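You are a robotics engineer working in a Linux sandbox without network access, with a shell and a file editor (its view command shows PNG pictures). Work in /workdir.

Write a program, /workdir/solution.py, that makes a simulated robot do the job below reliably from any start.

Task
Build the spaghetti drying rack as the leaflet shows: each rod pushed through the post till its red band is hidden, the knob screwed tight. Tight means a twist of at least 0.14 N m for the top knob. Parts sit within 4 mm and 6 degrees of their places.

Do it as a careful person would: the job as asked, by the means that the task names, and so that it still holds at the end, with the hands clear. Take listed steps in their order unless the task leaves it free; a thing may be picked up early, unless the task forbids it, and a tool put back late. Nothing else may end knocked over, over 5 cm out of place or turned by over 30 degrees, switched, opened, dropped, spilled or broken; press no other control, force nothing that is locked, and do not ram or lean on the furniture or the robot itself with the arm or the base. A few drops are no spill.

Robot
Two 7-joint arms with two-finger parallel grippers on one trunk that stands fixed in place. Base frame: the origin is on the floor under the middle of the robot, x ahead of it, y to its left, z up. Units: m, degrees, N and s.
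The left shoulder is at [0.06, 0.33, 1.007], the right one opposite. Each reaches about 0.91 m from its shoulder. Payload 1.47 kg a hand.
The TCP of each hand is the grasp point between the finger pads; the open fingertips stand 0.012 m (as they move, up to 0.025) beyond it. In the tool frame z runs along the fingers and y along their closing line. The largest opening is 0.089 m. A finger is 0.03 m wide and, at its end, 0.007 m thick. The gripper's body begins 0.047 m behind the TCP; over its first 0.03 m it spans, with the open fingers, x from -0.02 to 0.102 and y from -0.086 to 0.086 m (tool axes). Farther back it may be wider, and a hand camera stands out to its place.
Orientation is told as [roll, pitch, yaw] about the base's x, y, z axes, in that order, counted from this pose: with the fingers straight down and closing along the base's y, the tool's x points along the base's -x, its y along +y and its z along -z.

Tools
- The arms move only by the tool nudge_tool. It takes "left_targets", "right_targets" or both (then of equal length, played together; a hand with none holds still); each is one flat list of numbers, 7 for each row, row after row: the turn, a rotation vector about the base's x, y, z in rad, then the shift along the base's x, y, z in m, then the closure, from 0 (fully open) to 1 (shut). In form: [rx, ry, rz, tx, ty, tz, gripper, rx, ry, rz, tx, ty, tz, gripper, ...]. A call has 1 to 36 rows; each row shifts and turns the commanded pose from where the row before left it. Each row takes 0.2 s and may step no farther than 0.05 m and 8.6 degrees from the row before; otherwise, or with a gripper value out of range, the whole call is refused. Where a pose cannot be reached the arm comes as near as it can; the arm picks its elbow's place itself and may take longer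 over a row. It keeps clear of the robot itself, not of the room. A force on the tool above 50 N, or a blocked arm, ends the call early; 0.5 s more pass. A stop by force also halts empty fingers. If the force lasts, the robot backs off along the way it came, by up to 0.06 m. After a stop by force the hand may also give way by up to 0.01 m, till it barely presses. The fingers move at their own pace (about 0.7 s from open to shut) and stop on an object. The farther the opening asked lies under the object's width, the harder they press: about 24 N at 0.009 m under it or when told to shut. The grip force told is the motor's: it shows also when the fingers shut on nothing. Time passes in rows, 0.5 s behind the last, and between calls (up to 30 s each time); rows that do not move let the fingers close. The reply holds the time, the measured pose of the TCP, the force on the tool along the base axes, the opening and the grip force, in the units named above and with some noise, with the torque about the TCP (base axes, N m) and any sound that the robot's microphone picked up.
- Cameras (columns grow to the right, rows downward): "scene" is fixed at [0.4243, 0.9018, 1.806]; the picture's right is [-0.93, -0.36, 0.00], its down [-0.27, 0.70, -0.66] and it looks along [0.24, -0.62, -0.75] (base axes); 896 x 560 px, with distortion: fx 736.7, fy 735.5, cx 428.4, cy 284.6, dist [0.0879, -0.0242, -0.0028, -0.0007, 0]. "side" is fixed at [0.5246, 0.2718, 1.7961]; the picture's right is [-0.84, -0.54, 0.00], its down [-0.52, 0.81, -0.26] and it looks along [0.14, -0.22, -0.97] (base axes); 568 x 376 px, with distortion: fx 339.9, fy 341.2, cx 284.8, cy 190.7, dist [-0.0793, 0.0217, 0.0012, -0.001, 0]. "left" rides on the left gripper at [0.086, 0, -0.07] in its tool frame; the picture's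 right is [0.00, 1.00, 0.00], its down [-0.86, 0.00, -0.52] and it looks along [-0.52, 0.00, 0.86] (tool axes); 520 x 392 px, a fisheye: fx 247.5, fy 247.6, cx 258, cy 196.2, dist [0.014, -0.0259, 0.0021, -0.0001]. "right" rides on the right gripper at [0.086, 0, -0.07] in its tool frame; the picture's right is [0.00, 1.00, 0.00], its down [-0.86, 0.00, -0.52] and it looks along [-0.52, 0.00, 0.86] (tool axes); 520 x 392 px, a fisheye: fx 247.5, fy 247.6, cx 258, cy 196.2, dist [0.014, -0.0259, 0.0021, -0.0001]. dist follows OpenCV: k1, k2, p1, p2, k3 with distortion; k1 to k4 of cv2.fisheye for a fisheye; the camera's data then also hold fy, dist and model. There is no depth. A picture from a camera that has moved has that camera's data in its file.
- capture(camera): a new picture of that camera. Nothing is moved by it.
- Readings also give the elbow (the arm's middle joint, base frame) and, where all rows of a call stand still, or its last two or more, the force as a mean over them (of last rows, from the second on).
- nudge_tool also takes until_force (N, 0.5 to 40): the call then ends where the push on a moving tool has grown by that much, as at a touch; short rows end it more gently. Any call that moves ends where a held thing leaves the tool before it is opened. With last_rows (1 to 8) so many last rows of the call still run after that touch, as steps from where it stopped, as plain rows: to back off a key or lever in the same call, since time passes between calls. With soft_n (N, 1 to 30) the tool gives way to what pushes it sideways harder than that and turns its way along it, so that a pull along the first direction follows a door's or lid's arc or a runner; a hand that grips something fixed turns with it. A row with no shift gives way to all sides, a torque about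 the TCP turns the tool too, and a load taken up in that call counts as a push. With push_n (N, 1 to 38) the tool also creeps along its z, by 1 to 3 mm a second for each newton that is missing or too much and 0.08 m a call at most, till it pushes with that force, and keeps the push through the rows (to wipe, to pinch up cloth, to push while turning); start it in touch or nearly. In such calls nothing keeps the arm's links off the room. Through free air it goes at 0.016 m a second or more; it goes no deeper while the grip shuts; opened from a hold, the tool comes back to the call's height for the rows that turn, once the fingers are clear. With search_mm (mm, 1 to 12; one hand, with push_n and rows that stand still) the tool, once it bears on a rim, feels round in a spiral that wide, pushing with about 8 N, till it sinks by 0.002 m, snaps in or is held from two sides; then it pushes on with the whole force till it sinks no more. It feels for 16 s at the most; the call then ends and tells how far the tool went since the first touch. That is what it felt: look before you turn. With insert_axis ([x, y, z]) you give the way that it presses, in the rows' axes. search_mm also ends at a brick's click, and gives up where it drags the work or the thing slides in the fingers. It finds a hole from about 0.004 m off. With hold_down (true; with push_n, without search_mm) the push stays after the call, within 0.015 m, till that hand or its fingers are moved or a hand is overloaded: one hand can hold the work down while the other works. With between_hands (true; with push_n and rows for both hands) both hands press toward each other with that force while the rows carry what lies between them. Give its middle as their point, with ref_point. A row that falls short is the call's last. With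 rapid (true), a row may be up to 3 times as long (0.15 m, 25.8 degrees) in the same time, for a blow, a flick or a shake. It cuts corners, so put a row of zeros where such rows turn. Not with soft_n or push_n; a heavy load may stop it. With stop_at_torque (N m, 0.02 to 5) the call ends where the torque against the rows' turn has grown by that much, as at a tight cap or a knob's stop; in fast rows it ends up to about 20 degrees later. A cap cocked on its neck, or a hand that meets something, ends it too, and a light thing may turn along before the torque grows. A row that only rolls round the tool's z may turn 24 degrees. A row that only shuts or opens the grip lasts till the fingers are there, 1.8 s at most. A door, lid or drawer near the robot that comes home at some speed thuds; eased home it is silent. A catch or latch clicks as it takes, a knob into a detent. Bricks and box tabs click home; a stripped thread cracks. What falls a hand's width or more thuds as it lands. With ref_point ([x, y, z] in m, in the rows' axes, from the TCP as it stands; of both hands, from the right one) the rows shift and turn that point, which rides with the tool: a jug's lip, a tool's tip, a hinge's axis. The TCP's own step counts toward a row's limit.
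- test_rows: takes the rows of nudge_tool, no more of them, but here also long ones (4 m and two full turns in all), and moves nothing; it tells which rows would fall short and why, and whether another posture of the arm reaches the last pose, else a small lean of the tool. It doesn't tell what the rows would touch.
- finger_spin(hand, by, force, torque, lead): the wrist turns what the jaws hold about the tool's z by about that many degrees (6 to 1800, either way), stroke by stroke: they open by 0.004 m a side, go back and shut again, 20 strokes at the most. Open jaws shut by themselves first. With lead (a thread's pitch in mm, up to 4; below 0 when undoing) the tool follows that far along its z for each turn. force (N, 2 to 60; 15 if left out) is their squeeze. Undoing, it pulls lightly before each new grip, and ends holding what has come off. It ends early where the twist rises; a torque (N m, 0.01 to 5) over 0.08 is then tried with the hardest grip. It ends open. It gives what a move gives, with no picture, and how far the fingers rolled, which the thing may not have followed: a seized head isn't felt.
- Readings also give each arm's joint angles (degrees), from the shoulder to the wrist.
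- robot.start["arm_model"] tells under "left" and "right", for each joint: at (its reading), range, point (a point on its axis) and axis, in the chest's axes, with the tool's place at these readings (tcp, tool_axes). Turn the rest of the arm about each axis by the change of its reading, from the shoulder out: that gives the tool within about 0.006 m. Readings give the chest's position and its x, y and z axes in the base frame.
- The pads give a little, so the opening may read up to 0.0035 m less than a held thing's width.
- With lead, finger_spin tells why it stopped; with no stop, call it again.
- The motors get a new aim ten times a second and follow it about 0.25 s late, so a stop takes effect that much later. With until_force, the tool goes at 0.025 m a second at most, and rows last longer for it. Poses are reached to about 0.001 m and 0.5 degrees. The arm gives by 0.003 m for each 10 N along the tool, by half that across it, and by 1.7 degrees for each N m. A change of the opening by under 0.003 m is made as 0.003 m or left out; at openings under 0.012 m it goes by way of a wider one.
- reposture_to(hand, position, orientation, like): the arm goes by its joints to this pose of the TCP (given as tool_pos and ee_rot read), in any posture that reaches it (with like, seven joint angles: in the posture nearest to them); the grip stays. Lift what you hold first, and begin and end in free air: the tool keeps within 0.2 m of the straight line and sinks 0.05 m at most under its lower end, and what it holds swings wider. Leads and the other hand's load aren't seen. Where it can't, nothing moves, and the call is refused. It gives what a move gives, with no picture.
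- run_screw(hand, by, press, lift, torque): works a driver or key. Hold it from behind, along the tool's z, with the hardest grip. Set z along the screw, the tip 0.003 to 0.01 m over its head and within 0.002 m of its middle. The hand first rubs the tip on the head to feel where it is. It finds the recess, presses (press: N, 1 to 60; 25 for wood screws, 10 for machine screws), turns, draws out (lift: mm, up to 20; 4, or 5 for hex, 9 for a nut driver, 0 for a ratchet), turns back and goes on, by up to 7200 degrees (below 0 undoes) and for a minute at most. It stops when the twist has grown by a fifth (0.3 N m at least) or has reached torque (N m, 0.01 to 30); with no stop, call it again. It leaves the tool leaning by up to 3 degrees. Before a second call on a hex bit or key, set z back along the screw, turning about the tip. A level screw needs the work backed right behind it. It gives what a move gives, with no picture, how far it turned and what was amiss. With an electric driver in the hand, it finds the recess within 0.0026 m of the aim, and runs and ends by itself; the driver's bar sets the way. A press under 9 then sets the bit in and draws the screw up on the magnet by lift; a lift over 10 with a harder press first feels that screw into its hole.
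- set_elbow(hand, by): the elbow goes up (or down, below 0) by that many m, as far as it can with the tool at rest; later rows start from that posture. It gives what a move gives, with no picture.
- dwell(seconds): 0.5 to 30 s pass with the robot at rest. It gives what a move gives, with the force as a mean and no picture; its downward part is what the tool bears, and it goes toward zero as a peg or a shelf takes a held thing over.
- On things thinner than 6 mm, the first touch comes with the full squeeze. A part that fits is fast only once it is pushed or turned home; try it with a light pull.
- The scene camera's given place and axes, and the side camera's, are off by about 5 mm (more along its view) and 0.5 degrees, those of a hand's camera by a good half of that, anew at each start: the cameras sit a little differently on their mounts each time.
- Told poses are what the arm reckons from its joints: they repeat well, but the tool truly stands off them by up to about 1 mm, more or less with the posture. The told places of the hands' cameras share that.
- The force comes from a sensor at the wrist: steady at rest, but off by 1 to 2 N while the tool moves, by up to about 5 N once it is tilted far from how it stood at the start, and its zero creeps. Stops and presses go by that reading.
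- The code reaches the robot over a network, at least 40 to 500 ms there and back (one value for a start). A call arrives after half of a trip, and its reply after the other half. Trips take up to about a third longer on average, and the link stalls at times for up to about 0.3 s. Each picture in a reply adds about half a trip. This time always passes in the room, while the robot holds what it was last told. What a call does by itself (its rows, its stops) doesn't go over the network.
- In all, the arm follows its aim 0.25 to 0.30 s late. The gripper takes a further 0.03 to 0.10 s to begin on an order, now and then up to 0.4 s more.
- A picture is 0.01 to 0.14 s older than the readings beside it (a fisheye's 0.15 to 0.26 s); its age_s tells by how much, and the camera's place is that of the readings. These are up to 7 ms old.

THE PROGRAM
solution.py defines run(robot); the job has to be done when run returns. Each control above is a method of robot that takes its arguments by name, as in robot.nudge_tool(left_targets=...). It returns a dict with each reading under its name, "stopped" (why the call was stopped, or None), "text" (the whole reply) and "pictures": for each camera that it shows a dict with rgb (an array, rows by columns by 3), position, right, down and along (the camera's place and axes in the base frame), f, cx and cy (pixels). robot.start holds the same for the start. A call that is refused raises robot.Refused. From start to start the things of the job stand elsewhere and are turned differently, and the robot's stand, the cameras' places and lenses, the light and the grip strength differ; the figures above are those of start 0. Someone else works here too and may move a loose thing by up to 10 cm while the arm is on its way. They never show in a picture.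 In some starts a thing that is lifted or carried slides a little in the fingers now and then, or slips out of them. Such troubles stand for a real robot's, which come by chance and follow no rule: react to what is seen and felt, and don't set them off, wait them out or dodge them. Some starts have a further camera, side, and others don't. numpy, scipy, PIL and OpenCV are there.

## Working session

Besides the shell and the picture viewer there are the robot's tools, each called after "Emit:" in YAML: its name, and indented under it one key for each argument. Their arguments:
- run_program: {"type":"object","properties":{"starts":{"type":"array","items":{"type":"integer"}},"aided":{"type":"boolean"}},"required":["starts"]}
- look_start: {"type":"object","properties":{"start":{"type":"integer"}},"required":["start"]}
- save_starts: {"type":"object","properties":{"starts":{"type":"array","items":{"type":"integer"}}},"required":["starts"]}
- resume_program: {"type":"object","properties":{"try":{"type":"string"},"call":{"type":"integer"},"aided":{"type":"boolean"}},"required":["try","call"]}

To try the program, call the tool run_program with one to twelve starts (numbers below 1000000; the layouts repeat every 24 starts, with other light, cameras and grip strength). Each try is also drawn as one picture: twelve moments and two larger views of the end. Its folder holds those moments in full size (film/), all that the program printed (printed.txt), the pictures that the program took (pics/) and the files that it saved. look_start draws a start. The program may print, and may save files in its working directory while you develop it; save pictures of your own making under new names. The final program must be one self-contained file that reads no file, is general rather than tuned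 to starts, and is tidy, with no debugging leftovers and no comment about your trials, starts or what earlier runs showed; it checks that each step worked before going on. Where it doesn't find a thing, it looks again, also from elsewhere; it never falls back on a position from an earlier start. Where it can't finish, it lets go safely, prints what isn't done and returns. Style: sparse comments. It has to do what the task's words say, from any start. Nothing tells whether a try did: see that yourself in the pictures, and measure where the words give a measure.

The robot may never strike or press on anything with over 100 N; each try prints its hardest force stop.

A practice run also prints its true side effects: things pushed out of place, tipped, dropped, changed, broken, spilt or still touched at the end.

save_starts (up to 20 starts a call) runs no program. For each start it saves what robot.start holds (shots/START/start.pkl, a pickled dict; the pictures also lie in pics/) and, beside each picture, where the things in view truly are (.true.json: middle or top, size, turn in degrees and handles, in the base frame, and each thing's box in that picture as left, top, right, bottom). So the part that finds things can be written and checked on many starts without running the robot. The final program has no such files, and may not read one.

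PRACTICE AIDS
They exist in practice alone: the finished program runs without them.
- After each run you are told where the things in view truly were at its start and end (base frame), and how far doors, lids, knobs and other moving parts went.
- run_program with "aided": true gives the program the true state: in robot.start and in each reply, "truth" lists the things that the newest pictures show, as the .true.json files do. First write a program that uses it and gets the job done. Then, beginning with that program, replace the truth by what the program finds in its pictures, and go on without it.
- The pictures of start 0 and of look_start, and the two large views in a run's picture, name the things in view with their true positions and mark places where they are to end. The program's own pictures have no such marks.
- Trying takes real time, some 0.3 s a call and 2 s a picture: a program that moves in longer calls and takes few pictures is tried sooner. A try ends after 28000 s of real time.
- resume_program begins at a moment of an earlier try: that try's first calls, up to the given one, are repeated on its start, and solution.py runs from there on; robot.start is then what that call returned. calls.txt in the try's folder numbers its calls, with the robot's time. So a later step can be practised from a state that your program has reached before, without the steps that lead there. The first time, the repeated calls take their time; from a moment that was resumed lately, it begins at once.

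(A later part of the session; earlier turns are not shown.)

```bash
cd /workdir; wc -l src/*.py; cat /tmp/p1.py; cat dev/mk.sh; cat src/g_job.py
```

```text
  107 src/a_geom.py
  263 src/b_shapes.py
  192 src/c_fit.py
  205 src/d_find.py
  171 src/e_arm.py
  323 src/f_work.py
  679 src/g_job.py
 1940 total
import re
def sub(f,a,b):
    s=open(f).read(); assert s.count(a)==1,(f,a,s.count(a)); open(f,'w').write(s.replace(a,b))
def between(f,a,b,new):
    s=open(f).read(); i=s.index(a); j=s.index(b,i); open(f,'w').write(s[:i]+new+s[j:])
#!/bin/sh
# mk.sh [extra files]: builds solution.py from src + extras
cd /workdir; cat src/*.py dev/devtail.py > dev/S.py
if [ $# -gt 0 ]; then cat dev/S.py "$@" > solution.py; else cat src/*.py > solution.py; fi


# ---------------------------------------------------------------- the job

BUILD_YAW, ROD_HEADING, POST_LAG, KNOB_GRIP, TIGHT = 45, 80, 8, 0.04, 0.14
ROD_GRASPS = (0.07, 58), (0.09, 58), (0.05, 62), (0.1, 45)
ABOVE = (0, 25), (-45, 22), (45, 22), (-20, 12), (20, 35), (-80, 25)
RING = (0, 0), (0, 0), (1, 0), (-1, 0), (0, 1), (0, -1), (1, 1), (-1, -1), (1, -1), (-1, 1)
SEATED_POST, STANDING_FOOT = give(2, (1, 1, 3)), give((3, 3, 0.3), (0.1, 0.1, 3))


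def facing(place, held, heading):
    """The tool pose that brings a round part to its place with the camera towards heading."""
    tool = place @ inv(held)
    return turn(place[:3, 2], heading - azimuth(tool[:3, 0]), place[:3, 3]) @ tool


def foot_grasps(foot, offsets=(0.045, 0.07, 0.09)):
    grasps = [(turn(EZ, flip) @ hand_at((-offset, 0, FOOT_H - 0.002), 0, tilt), offset * 400 + tilt)
              for offset in offsets for tilt in (0, 25, 45) for flip in (0, 180)]
    grasps.sort(key=lambda g: g[1] + 0.05 * abs(azimuth((foot.pose @ g[0])[:3, 0])))
    return [grasp for grasp, _ in grasps]


def axis_grasp(body, height, sense, tilt, depth):
    """A grasp across a lying round part, in the part's frame."""
    point = apply(body.pose, (0, 0, height))
    slope = np.degrees(np.arcsin(sense * body.axis[2]))
    return inv(body.pose) @ hand_at(point, azimuth(sense * body.axis), tilt + slope, depth)


def corner_depth(tilt, under):
    """The depth of a tilted grasp at which the fingers' lowest corner is that far under the point taken."""
    return 0.025 + (0.015 * np.sin(np.radians(tilt)) - under) / np.cos(np.radians(tilt))


class Job(Workshop):
    def __init__(self, robot):
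        super().__init__(robot)
        self.base = self.post = self.knob = None
        self.tight, self.checks_due = False, 0

    def part(self, kind):
        body = next((b for b in self.loose if isinstance(b.shape, kind)), None)
        if body is None:
            raise Failed(f'the {kind.name} is not in sight')
        return body

    def add(self, body):
        if body in self.loose:
            self.loose.remove(body)
        self.built.append(body)
        return body

    def fit_rack(self, views, reach=3):
        """Follows the feet and the post, which has some play in them."""
        bodies = [body for body in (self.base, self.post) if body]
        fit(views, bodies, [STANDING_FOOT, SEATED_POST][:len(bodies)], self.bodies, reach)
        if min(body.score for body in bodies) < 0.4:
            raise Failed('the rack is not where it was')
        if self.post:
            play = wrap(azimuth(self.post.pose[:3, 0]) - azimuth(self.base.axis), 90)
            if self.post.shape.filled == RODS or abs(play) > 7:
                self.post.pose = self.post.pose @ turn(EZ, -play)

    def post_top(self):
        return apply(self.post.pose, POST_H * EZ)

    def choose_site(self):
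        """A place where the feet can turn and both hands reach the post."""
        room, inset = self.room([b for b in self.loose if isinstance(b.shape, (LowerFoot, Knob))])
        distance = norm((GRID - self.chains[LEFT].shoulder)[..., :2], axis=-1)
        cost = (0.5 * distance + 10 * np.maximum(SWEEP + 0.008 - room, 0) + np.maximum(SWEEP + 0.03 - room, 0)
                + 3 * np.maximum(0.11 - inset, 0) + 8 * np.maximum(distance - 0.605, 0) + (inset < 0.06))
        offset, tilt = ROD_GRASPS[0]
        for i in np.argsort(cost[::2, ::2], axis=None)[:400:4]:
            site = GRID[::2, ::2].reshape(-1, 3)[i] + self.table * EZ
            top = site + (FOOT_H + POST_H) * EZ
            threading = hand_at(top - offset * bearing(ROD_HEADING), ROD_HEADING, tilt)
            if self.reaches(LEFT, hand_at(top + 0.07 * EZ, 0)) and self.reaches(RIGHT, threading):
                self.site = site
                return
        raise Failed('there is no room to build the rack')

    def knob_moves(self, knob):
        """Ways to pick the knob up and set it down, those that leave it most upright first."""
        lies, moves = abs(knob.axis[2]) < 0.7, []
        headings = sorted(wrap(azimuth(knob.axis) + np.arange(0, 360, 90)), key=abs) if lies else (0, -35, 35, -70, 70)
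        spots = self.spots(knob, 0.04, knob.middle - 0.1 * EX * (knob.middle[0] > 0.65))[:12]
        for heading in headings:
            slope = np.degrees(np.arctan2(knob.axis @ bearing(heading), -knob.axis[2]))
            by_ends = abs(knob.axis @ bearing(heading + 90)) > 0.7
            for tip in (0,) if by_ends else (wrap(180 - slope), 90, -90, 0):
                for tilt in (0, -27, 63, 30, 50):
                    rise = 0 if by_ends else round(-np.cos(np.radians(slope + tip)))
                    if -30 < tilt + tip < 68:
                        grasp = inv(knob.pose) @ hand_at(knob.middle, heading, tilt, 0.0184) @ shift(x=0.003)
                        ends = (60, -60) if by_ends else (0, -40, 40)
                        places = [hand_at(spot + 0.0185 * EZ, end, tilt + tip, 0.0184) @ shift(x=0.003) @ inv(grasp)
                                  for spot in spots for end in ends]
                        moves.append((-rise, abs(heading) + abs(tip) / 2, (grasp, 0.06, places)))
        return [move for *_, move in sorted(moves, key=lambda move: move[:2])]

    def knob_grasp(self, knob):
        grasps = [inv(knob.pose) @ hand_at(knob.at + KNOB_GRIP * EZ, heading) for heading in (0, -40, 40, -80, 80)]
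        return next((grasp for grasp in grasps if self.can_take(LEFT, knob, grasp, 0.056)), None)

    def ready_knob(self):
        """Stands the knob upright, clear of the rack and within the left hand's reach."""
        for _ in range(5):
            knob = self.part(Knob)
            hand = LEFT if knob.middle[1] > 0 else RIGHT
            self.make_way(hand)
            views = self.close_views(hand, knob.middle, 2, depth=0.1)
            seen = knob_at(views, knob.middle, [b for b in self.bodies if b is not knob]) if views else knob
            if seen.score < 0.55:
                raise Failed('the knob is not where it was')
            knob.pose = seen.pose
            if abs(knob.axis[2]) > 0.7:
                knob.pose = frame(knob.middle) @ turn(EX, 0 if knob.axis[2] > 0 else 180) @ shift(z=-KNOB_H / 2)
            clear = norm((knob.at - self.site)[:2]) > SWEEP + KNOB_R + 0.008 or self.post
            if knob.axis[2] > 0.7 and clear and self.knob_grasp(knob) is not None:
                return knob
            self.carry(knob, self.knob_moves(knob), (hand, RIGHT if hand == LEFT else LEFT))
        raise Failed('the knob does not stand upright')

    def bring(self, body, grasps, opening, hand, wanted):
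        """Lays a long part down at a place where wanted() finds a grasp on it for that hand."""
        near, places = np.array([0.66, 1.2 * HOME[hand][1, 3]]), []
        for yaw in (0, 30, -30, 60, -60, 90, -90):
            level = turn(np.cross(body.axis, EZ), -np.degrees(np.arcsin(body.axis[2])))
            for spot in self.spots(body, 0.04, near, along(bearing(yaw), 0.12, 0.03))[:3]:
                for way in (0,) if isinstance(body.shape, Post) else (0, 180):
                    rot = (turn(EZ, yaw + way - azimuth(body.axis)) @ level @ body.pose)[:3, :3]
                    place = frame(spot + body.shape.rests * EZ, rot) @ shift(z=-body.shape.middle)
                    places.append((norm(spot[:2] - near) + abs(yaw) / 400, place))
        places.sort(key=lambda entry: entry[0])
        places = list(islice((place for _, place in places if wanted(Body(body.shape, place)) is not None), 12))
        self.carry(body, [(grasp, opening, places) for grasp in grasps], (hand, RIGHT if hand == LEFT else LEFT))

    def lay_lower_foot(self):
        if self.site is None:
            self.choose_site()
        knob = next((b for b in self.loose if isinstance(b.shape, Knob)), None)
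        if knob and (knob.axis[2] < 0.7 or norm((knob.at - self.site)[:2]) < SWEEP + KNOB_R + 0.008):
            self.ready_knob()
        foot = self.part(LowerFoot)
        options = []
        for grasp in foot_grasps(foot):
            places = [upright(self.site, BUILD_YAW + flip) for flip in (0, 180)]
            options.append((grasp, 0.066, sorted(places, key=lambda p: abs(azimuth((p @ grasp)[:3, 0])))))
        hand = self.carry(foot, options)
        fit([self.look(hand)], [foot], [give((4, 4, 1), (0.1, 0.1, 4))], self.bodies, reach=5)
        if foot.score < 0.6:
            raise Failed('the lower foot does not lie where it should')
        self.base = self.add(foot)

    def lower_in(self, body, seat, depth, point, views):
        """Lowers a held part by depth into the seat that seat() gives."""
        hand = body.hand
        for offset in RING:
            self.go(hand, shift(z=depth + 0.005) @ seat() @ inv(body.pose), speed=0.06)
            pictures = views()
            self.check_hold(body, pictures)
            self.fit_rack(pictures, reach=2)
            goal = seat() @ shift(*np.multiply(offset, 0.0009)) @ inv(body.pose)
            self.go(hand, shift(z=depth + 0.003) @ goal, speed=0.04)
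            self.home_in(hand, shift(z=depth + 0.003) @ goal, apply(body.pose, point), within=0.0003, free=-EZ)
            self.feel(hand, (0, 0, -depth - 0.008), 6, step=0.002)
            if self.width(hand) < 0.006:
                raise Failed(f'the {body.shape.name} slipped out')
            if body.world(self.tools())[2, 3] - seat()[2, 3] < 0.35 * depth:
                return
            self.go(hand, shift(z=0.006) @ self.tool(hand), speed=0.04)
        raise Failed(f'the {body.shape.name} does not go in')

    def upper_foot_grasp(self, foot):
        return next((g for g in foot_grasps(foot, (0.045, 0.065)) if self.can_take(LEFT, foot, g, 0.062)), None)

    def cross_upper_foot(self):
        foot = self.part(UpperFoot)
        grasp = self.upper_foot_grasp(foot)
        if grasp is None:
            return self.bring(foot, foot_grasps(foot), 0.062, LEFT, self.upper_foot_grasp)
        self.make_way(LEFT)
        self.take(LEFT, foot, grasp, 0.062)
        flip = min((90, -90), key=lambda a: abs(azimuth((self.base.pose @ turn(EZ, a) @ grasp)[:3, 0])))

        def seat():
            return self.base.pose @ turn(EZ, flip)

        self.travel(LEFT, shift(z=0.05) @ seat() @ inv(foot.pose))
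        self.fit_rack([self.look(LEFT)], reach=5)
        self.lower_in(foot, seat, FOOT_H / 2, (0, 0, 0), lambda: [self.look(LEFT)])
        self.let_go(foot)
        self.go(LEFT, shift(z=0.08) @ self.aim[LEFT], speed=0.12)
        self.loose.remove(foot)
        if not self.see_cross([self.look(LEFT)]):
            raise Failed('the feet are not joined')

    def see_cross(self, views):
        cross = Body(Cross(), self.base.pose)
        fit(views, [cross], [STANDING_FOOT], reach=3)
        if cross.score > 0.72:
            self.base, self.built = cross, [cross]
        return self.base is cross

    def turn_cross(self, degrees):
        """Turns the joined feet on the table by the upper one."""
        grasps = [self.base.pose @ turn(EZ, a) @ hand_at((-0.05, 0, FOOT_H - 0.002), 0) for a in (90, -90)]
        start = min(grasps, key=lambda g: abs(wrap(azimuth(g[:3, 0]) + degrees / 2 + 20)))
        self.make_way(LEFT)
        self.grip(LEFT, 0.066)
        self.travel(LEFT, shift(z=0.05) @ start)
        self.feel(LEFT, (0, 0, -0.05), 4)
        self.grip(LEFT)
        turns = [turn(EZ, a, self.base.at) for a in np.linspace(0, degrees, int(abs(degrees) / 4) + 2)[1:]]
        self.play(LEFT, [t @ start for t in turns + turns[-1:] * 2])
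        self.base.pose = turns[-1] @ self.base.pose
        self.grip(LEFT, 0.066)
        self.go(LEFT, shift(z=0.08) @ self.aim[LEFT], speed=0.12)
        self.fit_rack([self.look(LEFT)], reach=8)

    def post_grasp(self, post):
        grasps = [axis_grasp(post, height, 1, 0, 0.01) for height in (0.12, 0.1, 0.08) if abs(azimuth(post.axis)) < 100]
        return next((grasp for grasp in grasps if self.can_take(LEFT, post, grasp, 0.056)), None)

    def stand_post(self):
        post = self.part(Post)
        grasp = self.post_grasp(post)
        if grasp is None:
            grasps = [axis_grasp(post, 0.14 - sense * offset, sense, tilt, 0.012)
                      for offset in (0, 0.06) for tilt in (0, 25, 45) for sense in (1, -1)]
            return self.bring(post, grasps, 0.056, LEFT, self.post_grasp)
        need = wrap(BUILD_YAW - 90 - azimuth((self.base.pose @ grasp)[:3, 2]), 180)
        if abs(need) > 22:
            return self.turn_cross(need)
        self.make_way(LEFT)
        self.take(LEFT, post, grasp, 0.056)
        flip = min((0, 180), key=lambda a: abs(azimuth((self.base.pose @ turn(EZ, a) @ grasp)[:3, 2]) + 45))

        def seat():
            return self.base.pose @ shift(z=FOOT_H) @ turn(EZ, flip)

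        self.travel(LEFT, shift(z=0.065) @ seat() @ inv(post.pose))
        self.travel(RIGHT, hand_at(self.base.at + 0.075 * EZ - 0.14 * bearing(50), 50, 68))
        self.fit_rack([self.look(hand) for hand in HANDS], reach=5)
        self.lower_in(post, seat, TENON_H, (0, 0, -TENON_H), lambda: [self.look(hand) for hand in HANDS])
        self.let_go(post)
        self.grip(LEFT, 0.07)
        self.withdraw(LEFT)
        self.loose.remove(post)
        seen = self.see_post([self.look(hand) for hand in HANDS])
        if not seen:
            self.loose.append(post)
            raise Failed('the post does not stand in the feet')
        for hand in (RIGHT, LEFT):
            self.go_home(hand)

    def see_post(self, views):
        seat = self.base.pose @ shift(z=FOOT_H)
        post = Body(Post(seated=True), seat)
        fit(views, [post], [give((1, 1, 3), (1.5, 1.5, 3))], [self.base], reach=5)
        if post.score > 0.55 and angle(post.axis, EZ) < 4 and norm(post.at - seat[:3, 3]) < 0.004:
            self.post = self.add(post)
        return self.post is post

    def over_post(self, heading, height):
        return hand_at(self.post_top() + height * EZ, heading)

    def hold_post(self, heading):
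        """Takes the post by its top, with the camera towards heading."""
        self.grip(LEFT, 0.06)
        if norm(self.aim[LEFT][:3, 3] - self.over_post(0, 0)[:3, 3]) > 0.02:
            self.travel(LEFT, self.over_post(heading, 0.05))
            self.fit_rack([self.look(LEFT)], reach=5)
        self.go(LEFT, self.over_post(heading, 0.008), speed=0.08)
        self.fit_rack([self.look(LEFT)])
< truncated lines 297-383 >
...lf.leave_rod(rod)
            self.go(RIGHT, frame(way * ((start - self.tool(RIGHT))[:3, 3] @ way)) @ self.tool(RIGHT), speed=0.05)
        raise Failed('the rod does not go into its hole')

    def slide_rod(self, rod, idle):
        """Slides a held rod along its hole until the band is in the post; idle is the force read in free air."""
        k = self.post.shape.filled
        way = self.hole(k)[:3, 2]

        def left():
            return (self.hole(k) - rod.world(self.tools()))[:3, 3] @ way

        for _ in range(3):
            stuck = self.feel(RIGHT, way * (left() - 0.016), 12, step=0.005)
            if self.width(RIGHT) < 0.006:
                raise Failed('the rod slipped out')
            across = np.cross(way, np.cross(self.force(RIGHT) - idle, way))
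            if norm(across) > 2:
                self.move(RIGHT, frame(unit(across) * min(0.0003 * norm(across), 0.0015)) @ self.aim[RIGHT])
            if not stuck:
                break
        else:
            return False
        try:
            self.sight_rod(rod, 2)
        finally:
            self.push_to(RIGHT, lambda: way * left())
            self.let_go(rod)
        return True

    def leave_rod(self, rod):
        """Takes the right hand off a rod that is in the post, and looks whether red shows."""
        rods = self.post.shape.rods
        way = self.hole(len(rods))[:3, 2]
        self.loose.remove(rod)
        self.post.shape = Post(rods + [0.0], seated=True)
        self.go(RIGHT, frame(-0.03 * way + 0.04 * EZ) @ self.aim[RIGHT], speed=0.08)
        self.checks_due = 2
        views = [self.look(hand) for hand in HANDS]
        self.fit_rack(views)
        off = band_offset(views, self.post.pose @ hole_frame(len(rods)), [Body(Post(rods, True), self.post.pose)])
        self.post.shape = Post(rods + [off], seated=True)
        if not off and len(rods) + 1 < RODS:
            self.checks_due = 0
        self.go(RIGHT, frame(-0.08 * way) @ self.aim[RIGHT])
        self.go_home(RIGHT)

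    def see_rod(self, views):
        """Looks for a rod in the lowest empty hole."""
        hole = self.post.pose @ hole_frame(self.post.shape.filled)
        rod = Body(Rod(), hole @ shift(z=band_offset(views, hole, [self.post])))
        fit(views, [rod], [give((1, 1, 2), (2, 2, 0.1))], self.bodies)
        if rod.score > 0.5:
            self.post.shape = Post(self.post.shape.rods + [apply(inv(hole), rod.at)[2]], seated=True)
            self.checks_due = 2

    def measure_rods(self):
        """Sees from above how far each rod is off centre."""
        for hand in (RIGHT, LEFT):
            self.rest(hand)
        found = [[] for _ in self.post.shape.rods]
        for view in self.close_views(LEFT, self.post_top() - 0.1 * EZ, 3, depth=0.2, sides=ABOVE):
            self.fit_rack([view], reach=4)
            for k, rod in enumerate(threaded_rods(view, self.post, self.bodies)):
                found[k] += [apply(inv(self.post.pose @ hole_frame(k)), rod.at)[2]] if rod else []
        self.go_home(LEFT)
        if not all(found):
            raise Failed('not all rods are seen in the post')
        self.post.shape = Post([np.median(offsets) for offsets in found], seated=True)

    def centre_rod(self, k, attempt):
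        """Takes a rod that is in the post by one end and slides it to the middle."""
        rods = self.post.shape.rods
        rod = Body(Rod(), self.post.pose @ hole_frame(k) @ shift(z=rods[k]))

        def end_grasp(sense, back=0.0):
            return rod.pose @ axis_grasp(rod, -sense * (ROD_L / 2 - 0.03 + back), sense, 58, corner_depth(58, 0.009))

        def awkward(hand, sense):
            return abs(wrap(azimuth(sense * rod.axis) + 50 * np.sign(HOME[hand][1, 3])))

        ways = [(hand, sense) for hand in HANDS for sense in (1, -1)
                if awkward(hand, sense) < 75 and self.clearance(hand, end_grasp(sense), 0.026) > 0.002
                and self.reaches(hand, end_grasp(sense), end_grasp(sense, 0.06))]
        if not ways:
            raise Failed(f'rod {k + 1} is out of reach')
        hand, sense = sorted(ways, key=lambda way: awkward(*way))[attempt % len(ways)]
        self.grip(hand, 0.026)
        self.travel(hand, end_grasp(sense, 0.06))
        view = self.look(hand)
        self.fit_rack([view], reach=4)
        rod.pose = self.post.pose @ hole_frame(k) @ shift(z=rods[k])
        seen = threaded_rods(view, self.post, self.bodies)[k]
        if seen:
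            rod.pose = seen.pose @ shift(z=apply(inv(seen.pose), rod.at)[2])
        way = sense * rod.axis
        self.go(hand, end_grasp(sense, 0.04), speed=0.06)
        if self.feel(hand, 0.04 * way, 3) or not Rod.grips[0] < self.grip(hand) < Rod.grips[1]:
            raise Failed(f'the fingers missed rod {k + 1}')
        goal = self.tool(hand)[:3, 3] - rods[k] * rod.axis
        self.push_to(hand, lambda: way * ((goal - self.tool(hand)[:3, 3]) @ way))
        self.grip(hand, 0.026)
        self.post.shape = Post(rods[:k] + [0.0] + rods[k + 1:], seated=True)
        self.go(hand, frame(-0.06 * way) @ self.aim[hand], speed=0.06)
        self.free_hand(hand)

    def centre_rods(self):
        self.checks_due -= 1
        for attempt, slack in enumerate((0.0022, 0.0025, 0.003, 0.003)):
            self.measure_rods()
            crooked = [k for k, off in enumerate(self.post.shape.rods) if abs(off) > slack]
            if not crooked:
                self.checks_due = 0
                return
            for k in crooked if attempt < 3 else ():
                self.centre_rod(k, attempt // 2 + 1 - self.checks_due)
        raise Failed('a rod stays off centre')

    def side_view(self):
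        """The right hand's pose with its camera level with the post's top."""
        return hand_at(self.post_top() - 0.25 * bearing(ROD_HEADING), ROD_HEADING, 100) @ shift(-0.086, 0, 0.07)

    def way_to_stud(self, knob):
        """The way from the held knob's mouth to the stud's tip, seen from above and from the side."""
        views = [self.look(hand) for hand in HANDS]
        self.check_hold(knob, views)
        self.fit_rack(views)
        above, beside = (stud_offset(view, self.post, knob, self.bodies) for view in views)
        first, second = (unit(np.cross(EZ, self.post_top() - view.pose[:3, 3])) for view in views)
        return np.linalg.solve([first, second, EZ], [above @ first, beside @ second, beside[2]])

    def set_knob(self):
        knob = self.ready_knob()
        self.make_way(LEFT)
        self.take(LEFT, knob, self.knob_grasp(knob), 0.056)
        self.travel(LEFT, facing(self.post.pose @ shift(z=POST_H + STUD_H + 0.018), knob.pose, 0))
        self.travel(RIGHT, self.side_view())
        self.way_to_stud(knob)
        self.go(LEFT, facing(self.post.pose @ shift(z=POST_H + STUD_H + 0.005), knob.pose, 0), speed=0.05)
        for offset in RING:
            for _ in range(4):
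                miss = self.way_to_stud(knob) + (*np.multiply(offset, 0.0008), 0)
                if norm(miss[:2]) < 0.0003:
                    break
                self.home_in(LEFT, frame(miss) @ self.tool(LEFT), knob.at, within=0.0002, free=-EZ)
            self.feel(LEFT, (0, 0, miss[2] - 0.009), 4, step=0.002)
            if self.way_to_stud(knob)[2] > 0.003:
                self.let_go(knob)
                self.knob = self.add(knob)
                return
            self.go(LEFT, shift(z=0.004) @ self.tool(LEFT), speed=0.04)
        raise Failed('the knob does not go on its stud')

    def hold_feet(self):
        """Takes the end of a foot with the right hand, so that the rack cannot turn; gives the way back."""
        def hold(arm):
            heading = azimuth(self.base.axis) + arm
            return hand_at(self.base.at - 0.118 * bearing(heading) + 0.021 * EZ, heading, 66, 0.018)

        for arm in sorted((0, 90, 180, 270), key=lambda arm: abs(wrap(azimuth(self.base.axis) + arm - 65))):
            if self.clearance(RIGHT, hold(arm), 0.07) > 0.002 and self.reaches(RIGHT, hold(arm)):
                back = frame(0.004 * EZ - 0.06 * bearing(azimuth(self.base.axis) + arm))
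                self.grip(RIGHT, 0.07)
                self.travel(RIGHT, shift(z=0.03) @ back @ hold(arm))
                self.fit_rack([self.look(hand) for hand in HANDS])
                self.go(RIGHT, back @ hold(arm), hold(arm), speed=0.08)
                if not Cross.grips[0] < self.grip(RIGHT) < Cross.grips[1]:
                    raise Failed('the fingers missed the foot')
                return back
        raise Failed('the feet are out of reach')

    def tighten_knob(self):
        height = self.knob.at[2] - self.post_top()[2] + KNOB_GRIP
        if norm(self.aim[LEFT][:3, 3] - self.over_post(0, height)[:3, 3]) > 0.01:
            self.grip(LEFT, 0.06)
            self.travel(LEFT, self.over_post(0, height + 0.04))
        back = self.hold_feet()
        self.fit_rack([self.look(LEFT)])
        for _ in range(8):
            self.go(LEFT, self.over_post(azimuth(self.aim[LEFT][:3, 0]), max(height, KNOB_GRIP)), speed=0.04)
            self.call('finger_spin', hand=LEFT, by=720, lead=1.0, torque=1.5 * TIGHT)
            self.aim[LEFT], self.closure[LEFT] = self.tool(LEFT), 1 - self.width(LEFT) / OPEN
            height, twisted = self.aim[LEFT][2, 3] - self.post_top()[2], 'rose to the torque' in self.text
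            if twisted:
                break
        self.grip(LEFT, 0.056)
        self.grip(RIGHT, 0.07)
        self.go(RIGHT, back @ self.aim[RIGHT], speed=0.08)
        self.go(LEFT, self.over_post(azimuth(self.aim[LEFT][:3, 0]), height + 0.04), speed=0.08)
        self.travel(RIGHT, self.side_view())
        views = [self.look(hand) for hand in HANDS]
        self.fit_rack(views)
        self.see_knob(views)
        if not (twisted and self.knob and stud_offset(views[1], self.post, self.knob, self.bodies)[2] > STUD_H - 0.002):
            raise Failed('the knob is not screwed down')
        self.tight, self.checks_due = True, 2

    def see_knob(self, views):
        """Looks for the knob on the stud."""
        if self.knob:
            self.built.remove(self.knob)
        knob = Body(Knob(), self.post.pose @ shift(z=POST_H + 0.003))
        fit(views, [knob], [give((2, 2, 5), (2, 2, 0.1))], self.bodies, reach=5)
        self.knob = self.add(knob) if knob.score > 0.5 else None

    def survey(self, thorough):
        """Finds out afresh how far the rack is built and where the other parts lie."""
        views = [self.look(camera) for camera in (*HANDS, 'scene')]
        if thorough:
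            for hand in HANDS:
                views += self.close_views(hand, np.array([0.68, HOME[hand][1, 3], self.table]), 2, depth=0.22)
                self.go_home(hand)
        self.loose = []
        if self.base:
            self.find_rack(views)
        if self.base and isinstance(self.base.shape, LowerFoot):
            self.see_cross(views)
        elif self.base and not self.post:
            self.see_post(views)
        elif self.post and self.post.shape.filled < RODS:
            self.see_rod(views)
        elif self.post:
            self.see_knob(views)
        done = (self.base, self.base and isinstance(self.base.shape, Cross), self.post, self.knob)
        self.find_loose(views, [kind() for kind, built in zip((LowerFoot, UpperFoot, Post, Knob), done) if not built])
        for reach in (8, 3) if self.loose else ():
            fit(views, self.loose, [2 * resting_give(body) for body in self.loose], self.built, reach)

    def sees_rack(self, views):
        poses = [body.pose for body in self.built]
        try:
            self.fit_rack(views, reach=8)
        except Failed:
            for body, pose in zip(self.built, poses):
                body.pose = pose
            return False
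        return True

    def find_rack(self, views):
        """Finds what is built again, also where it has been shifted or has come apart."""
        if self.sees_rack(views):
            return
        found = isinstance(self.base.shape, Cross) and find_bars(views, self.table, [self.base.shape], [])
        if found:
            turned = wrap(azimuth(found[0].axis) - azimuth(self.base.axis), 90 if self.post else 180)
            move = frame((found[0].at - self.base.at) * (1, 1, 0)) @ turn(EZ, turned, self.base.at)
            for body in self.built:
                body.pose = move @ body.pose
            self.site = self.base.at
        if self.post:
            self.post.pose = upright(self.base.at + FOOT_H * EZ, azimuth(self.post.pose[:3, 0]))
        if self.sees_rack(views) or self.post and self.post.shape.filled:
            return
        self.base, self.post = self.base if found else None, None
        self.built = [self.base] if found else []

    def next_step(self):
        if self.bare is None:
            return 'finding the parts', self.first_look
        if not self.base:
            return 'the lower foot', self.lay_lower_foot
        if isinstance(self.base.shape, LowerFoot):
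            return 'the upper foot', self.cross_upper_foot
        if not self.post:
            return 'the post', self.stand_post
        if self.checks_due:
            return f'centring the rods up to rod {self.post.shape.filled}', self.centre_rods
        if self.post.shape.filled < RODS:
            return f'rod {self.post.shape.filled + 1}', self.push_rod
        if not self.knob:
            return 'the knob', self.set_knob
        return ('tightening the knob', self.tighten_knob) if not self.tight else (None, None)

    def clear_hands(self):
        for hand in (RIGHT, LEFT):
            try:
                self.free_hand(hand)
            except Failed as trouble:
                print(f'Clearing the hands: {trouble}.')

    def build(self):
        """Works through the leaflet; after a step that failed it frees the hands and looks again."""
        tries, troubles = {}, 0
        while True:
            name, step = self.next_step()
            tries[name] = tries.get(name, 0) + 1
            if step is None or tries[name] > 7:
                return name
            try:
                step()
                troubles = 0
            except Failed as trouble:
                print(f'Trouble with {name}: {trouble}.')
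                troubles += 1
                self.clear_hands()
                try:
                    if self.bare is not None:
                        self.survey(thorough=troubles > 1)
                except Failed as trouble:
                    print(f'Looking again: {trouble}.')


def run(robot):
    job = Job(robot)
    try:
        left = job.build()
    finally:
        job.clear_hands()
    crooked = [k + 1 for k, off in enumerate(job.post.shape.rods if job.post else ()) if abs(off) > 0.003]
    if crooked:
        print(f'Not done: rods {crooked} are off centre.')
    if left:
        print(f'Not done: {left} and what follows it.')
    if not left and not crooked:
        print('The rack is built and the knob is tight.')
```

```bash
cd /workdir; sed -n 295,386p src/g_job.py
```

```text
        self.fit_rack(views)

    def turn_rack(self, line):
        """Turns the rack until the direction line() lies along the rods' heading, and keeps hold of it."""
        for _ in range(10):
            need = wrap(ROD_HEADING - azimuth(line()), 180)
            swing = wrap(azimuth(self.aim[LEFT][:3, 0]) - ROD_HEADING)
            if self.closure[LEFT] < 1 or abs(swing + need) > 20:
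                need += np.sign(need) * POST_LAG * (abs(need) > 5)
                swing = np.clip(-1.3 * need, -60, 36)
                self.hold_post(ROD_HEADING + swing)
            if abs(need) <= 5:
                return
            self.spin_rack(np.clip(need, -20 - swing, 20 - swing))
        raise Failed('the rack does not turn')

    def hole(self, k):
        pose = self.post.pose @ hole_frame(k)
        return pose if pose[:3, 2] @ bearing(ROD_HEADING) > 0 else pose @ turn(EY, 180)

    def rod_grasp(self, rod):
        """A grasp from behind by which the right hand can take a loose rod and push it into the next hole."""
        if rod.axis @ bearing(20) < 0:
            rod.pose = rod.pose @ turn(EY, 180)
        hole, under = self.hole(self.post.shape.filled), np.clip(rod.at[2] - self.table - 0.0025, 0.003, 0.008)
        for offset, tilt in ROD_GRASPS:
            grasp = axis_grasp(rod, -offset, 1, tilt, corner_depth(tilt, under))
            if (self.can_take(RIGHT, rod, grasp, 0.02) and self.reaches(RIGHT, hole @ grasp)
                    and self.clearance(RIGHT, hole @ grasp, 0.02) > 0.002):
                return grasp
        return None

    def push_rod(self):
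        k, rods = self.post.shape.filled, [b for b in self.loose if isinstance(b.shape, Rod)]
        if not rods:
            raise Failed('no loose rod is in sight')
        self.turn_rack(lambda: self.hole(k)[:3, 2])
        for rod in sorted(rods, key=lambda rod: -rod.at[1]):
            grasp = self.rod_grasp(rod)
            if grasp is not None:
                self.take(RIGHT, rod, grasp, 0.02)
                return self.thread_rod(rod)
        rod = max(rods, key=lambda rod: rod.at[2] - 0.05 * rod.at[0])
        grasps = [axis_grasp(rod, -sense * offset, sense, tilt, corner_depth(tilt, 0.0035))
                  for offset in (0, 0.05, 0.1) for tilt in (0, 30, 50) for sense in (1, -1)]
        self.bring(rod, grasps, 0.02, RIGHT, self.rod_grasp)

    def sight_rod(self, rod, reach):
        view = self.look(RIGHT)
        self.check_hold(rod, [view])
        self.fit_rack([view], reach)

    def thread_rod(self, rod):
        """Brings a held rod's tip into the lowest empty hole, and slides it on from there."""
        k, entry = self.post.shape.filled, ROD_L / 2 + POST_R

        def short_by(distance, offset=(0, 0)):
            return self.hole(k) @ shift(*np.multiply(offset, 0.002), -distance) @ inv(rod.pose)

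        self.travel(RIGHT, short_by(entry + 0.03))
        self.sight_rod(rod, 4)
        for offset in RING[:6]:
            self.go(RIGHT, short_by(entry + 0.006), speed=0.06)
            self.sight_rod(rod, 2)
            way, start = self.hole(k)[:3, 2], short_by(entry + 0.004, offset)
            self.go(RIGHT, start, speed=0.04)
            self.home_in(RIGHT, start, apply(rod.pose, (0, 0, ROD_L / 2)), within=0.0006, free=way)
            idle = self.force(RIGHT)
            self.feel(RIGHT, way * 0.016, 4, step=0.002)
            if (self.tool(RIGHT) - start)[:3, 3] @ way > 0.011 and self.slide_rod(rod, idle):
                return self.leave_rod(rod)
            self.go(RIGHT, frame(way * ((start - self.tool(RIGHT))[:3, 3] @ way)) @ self.tool(RIGHT), speed=0.05)
        raise Failed('the rod does not go into its hole')

    def slide_rod(self, rod, idle):
        """Slides a held rod along its hole until the band is in the post; idle is the force read in free air."""
        k = self.post.shape.filled
        way = self.hole(k)[:3, 2]

        def left():
            return (self.hole(k) - rod.world(self.tools()))[:3, 3] @ way

        for _ in range(3):
            stuck = self.feel(RIGHT, way * (left() - 0.016), 12, step=0.005)
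            if self.width(RIGHT) < 0.006:
                raise Failed('the rod slipped out')
            across = np.cross(way, np.cross(self.force(RIGHT) - idle, way))
            if norm(across) > 2:
                self.move(RIGHT, frame(unit(across) * min(0.0003 * norm(across), 0.0015)) @ self.aim[RIGHT])
            if not stuck:
                break
        else:
```

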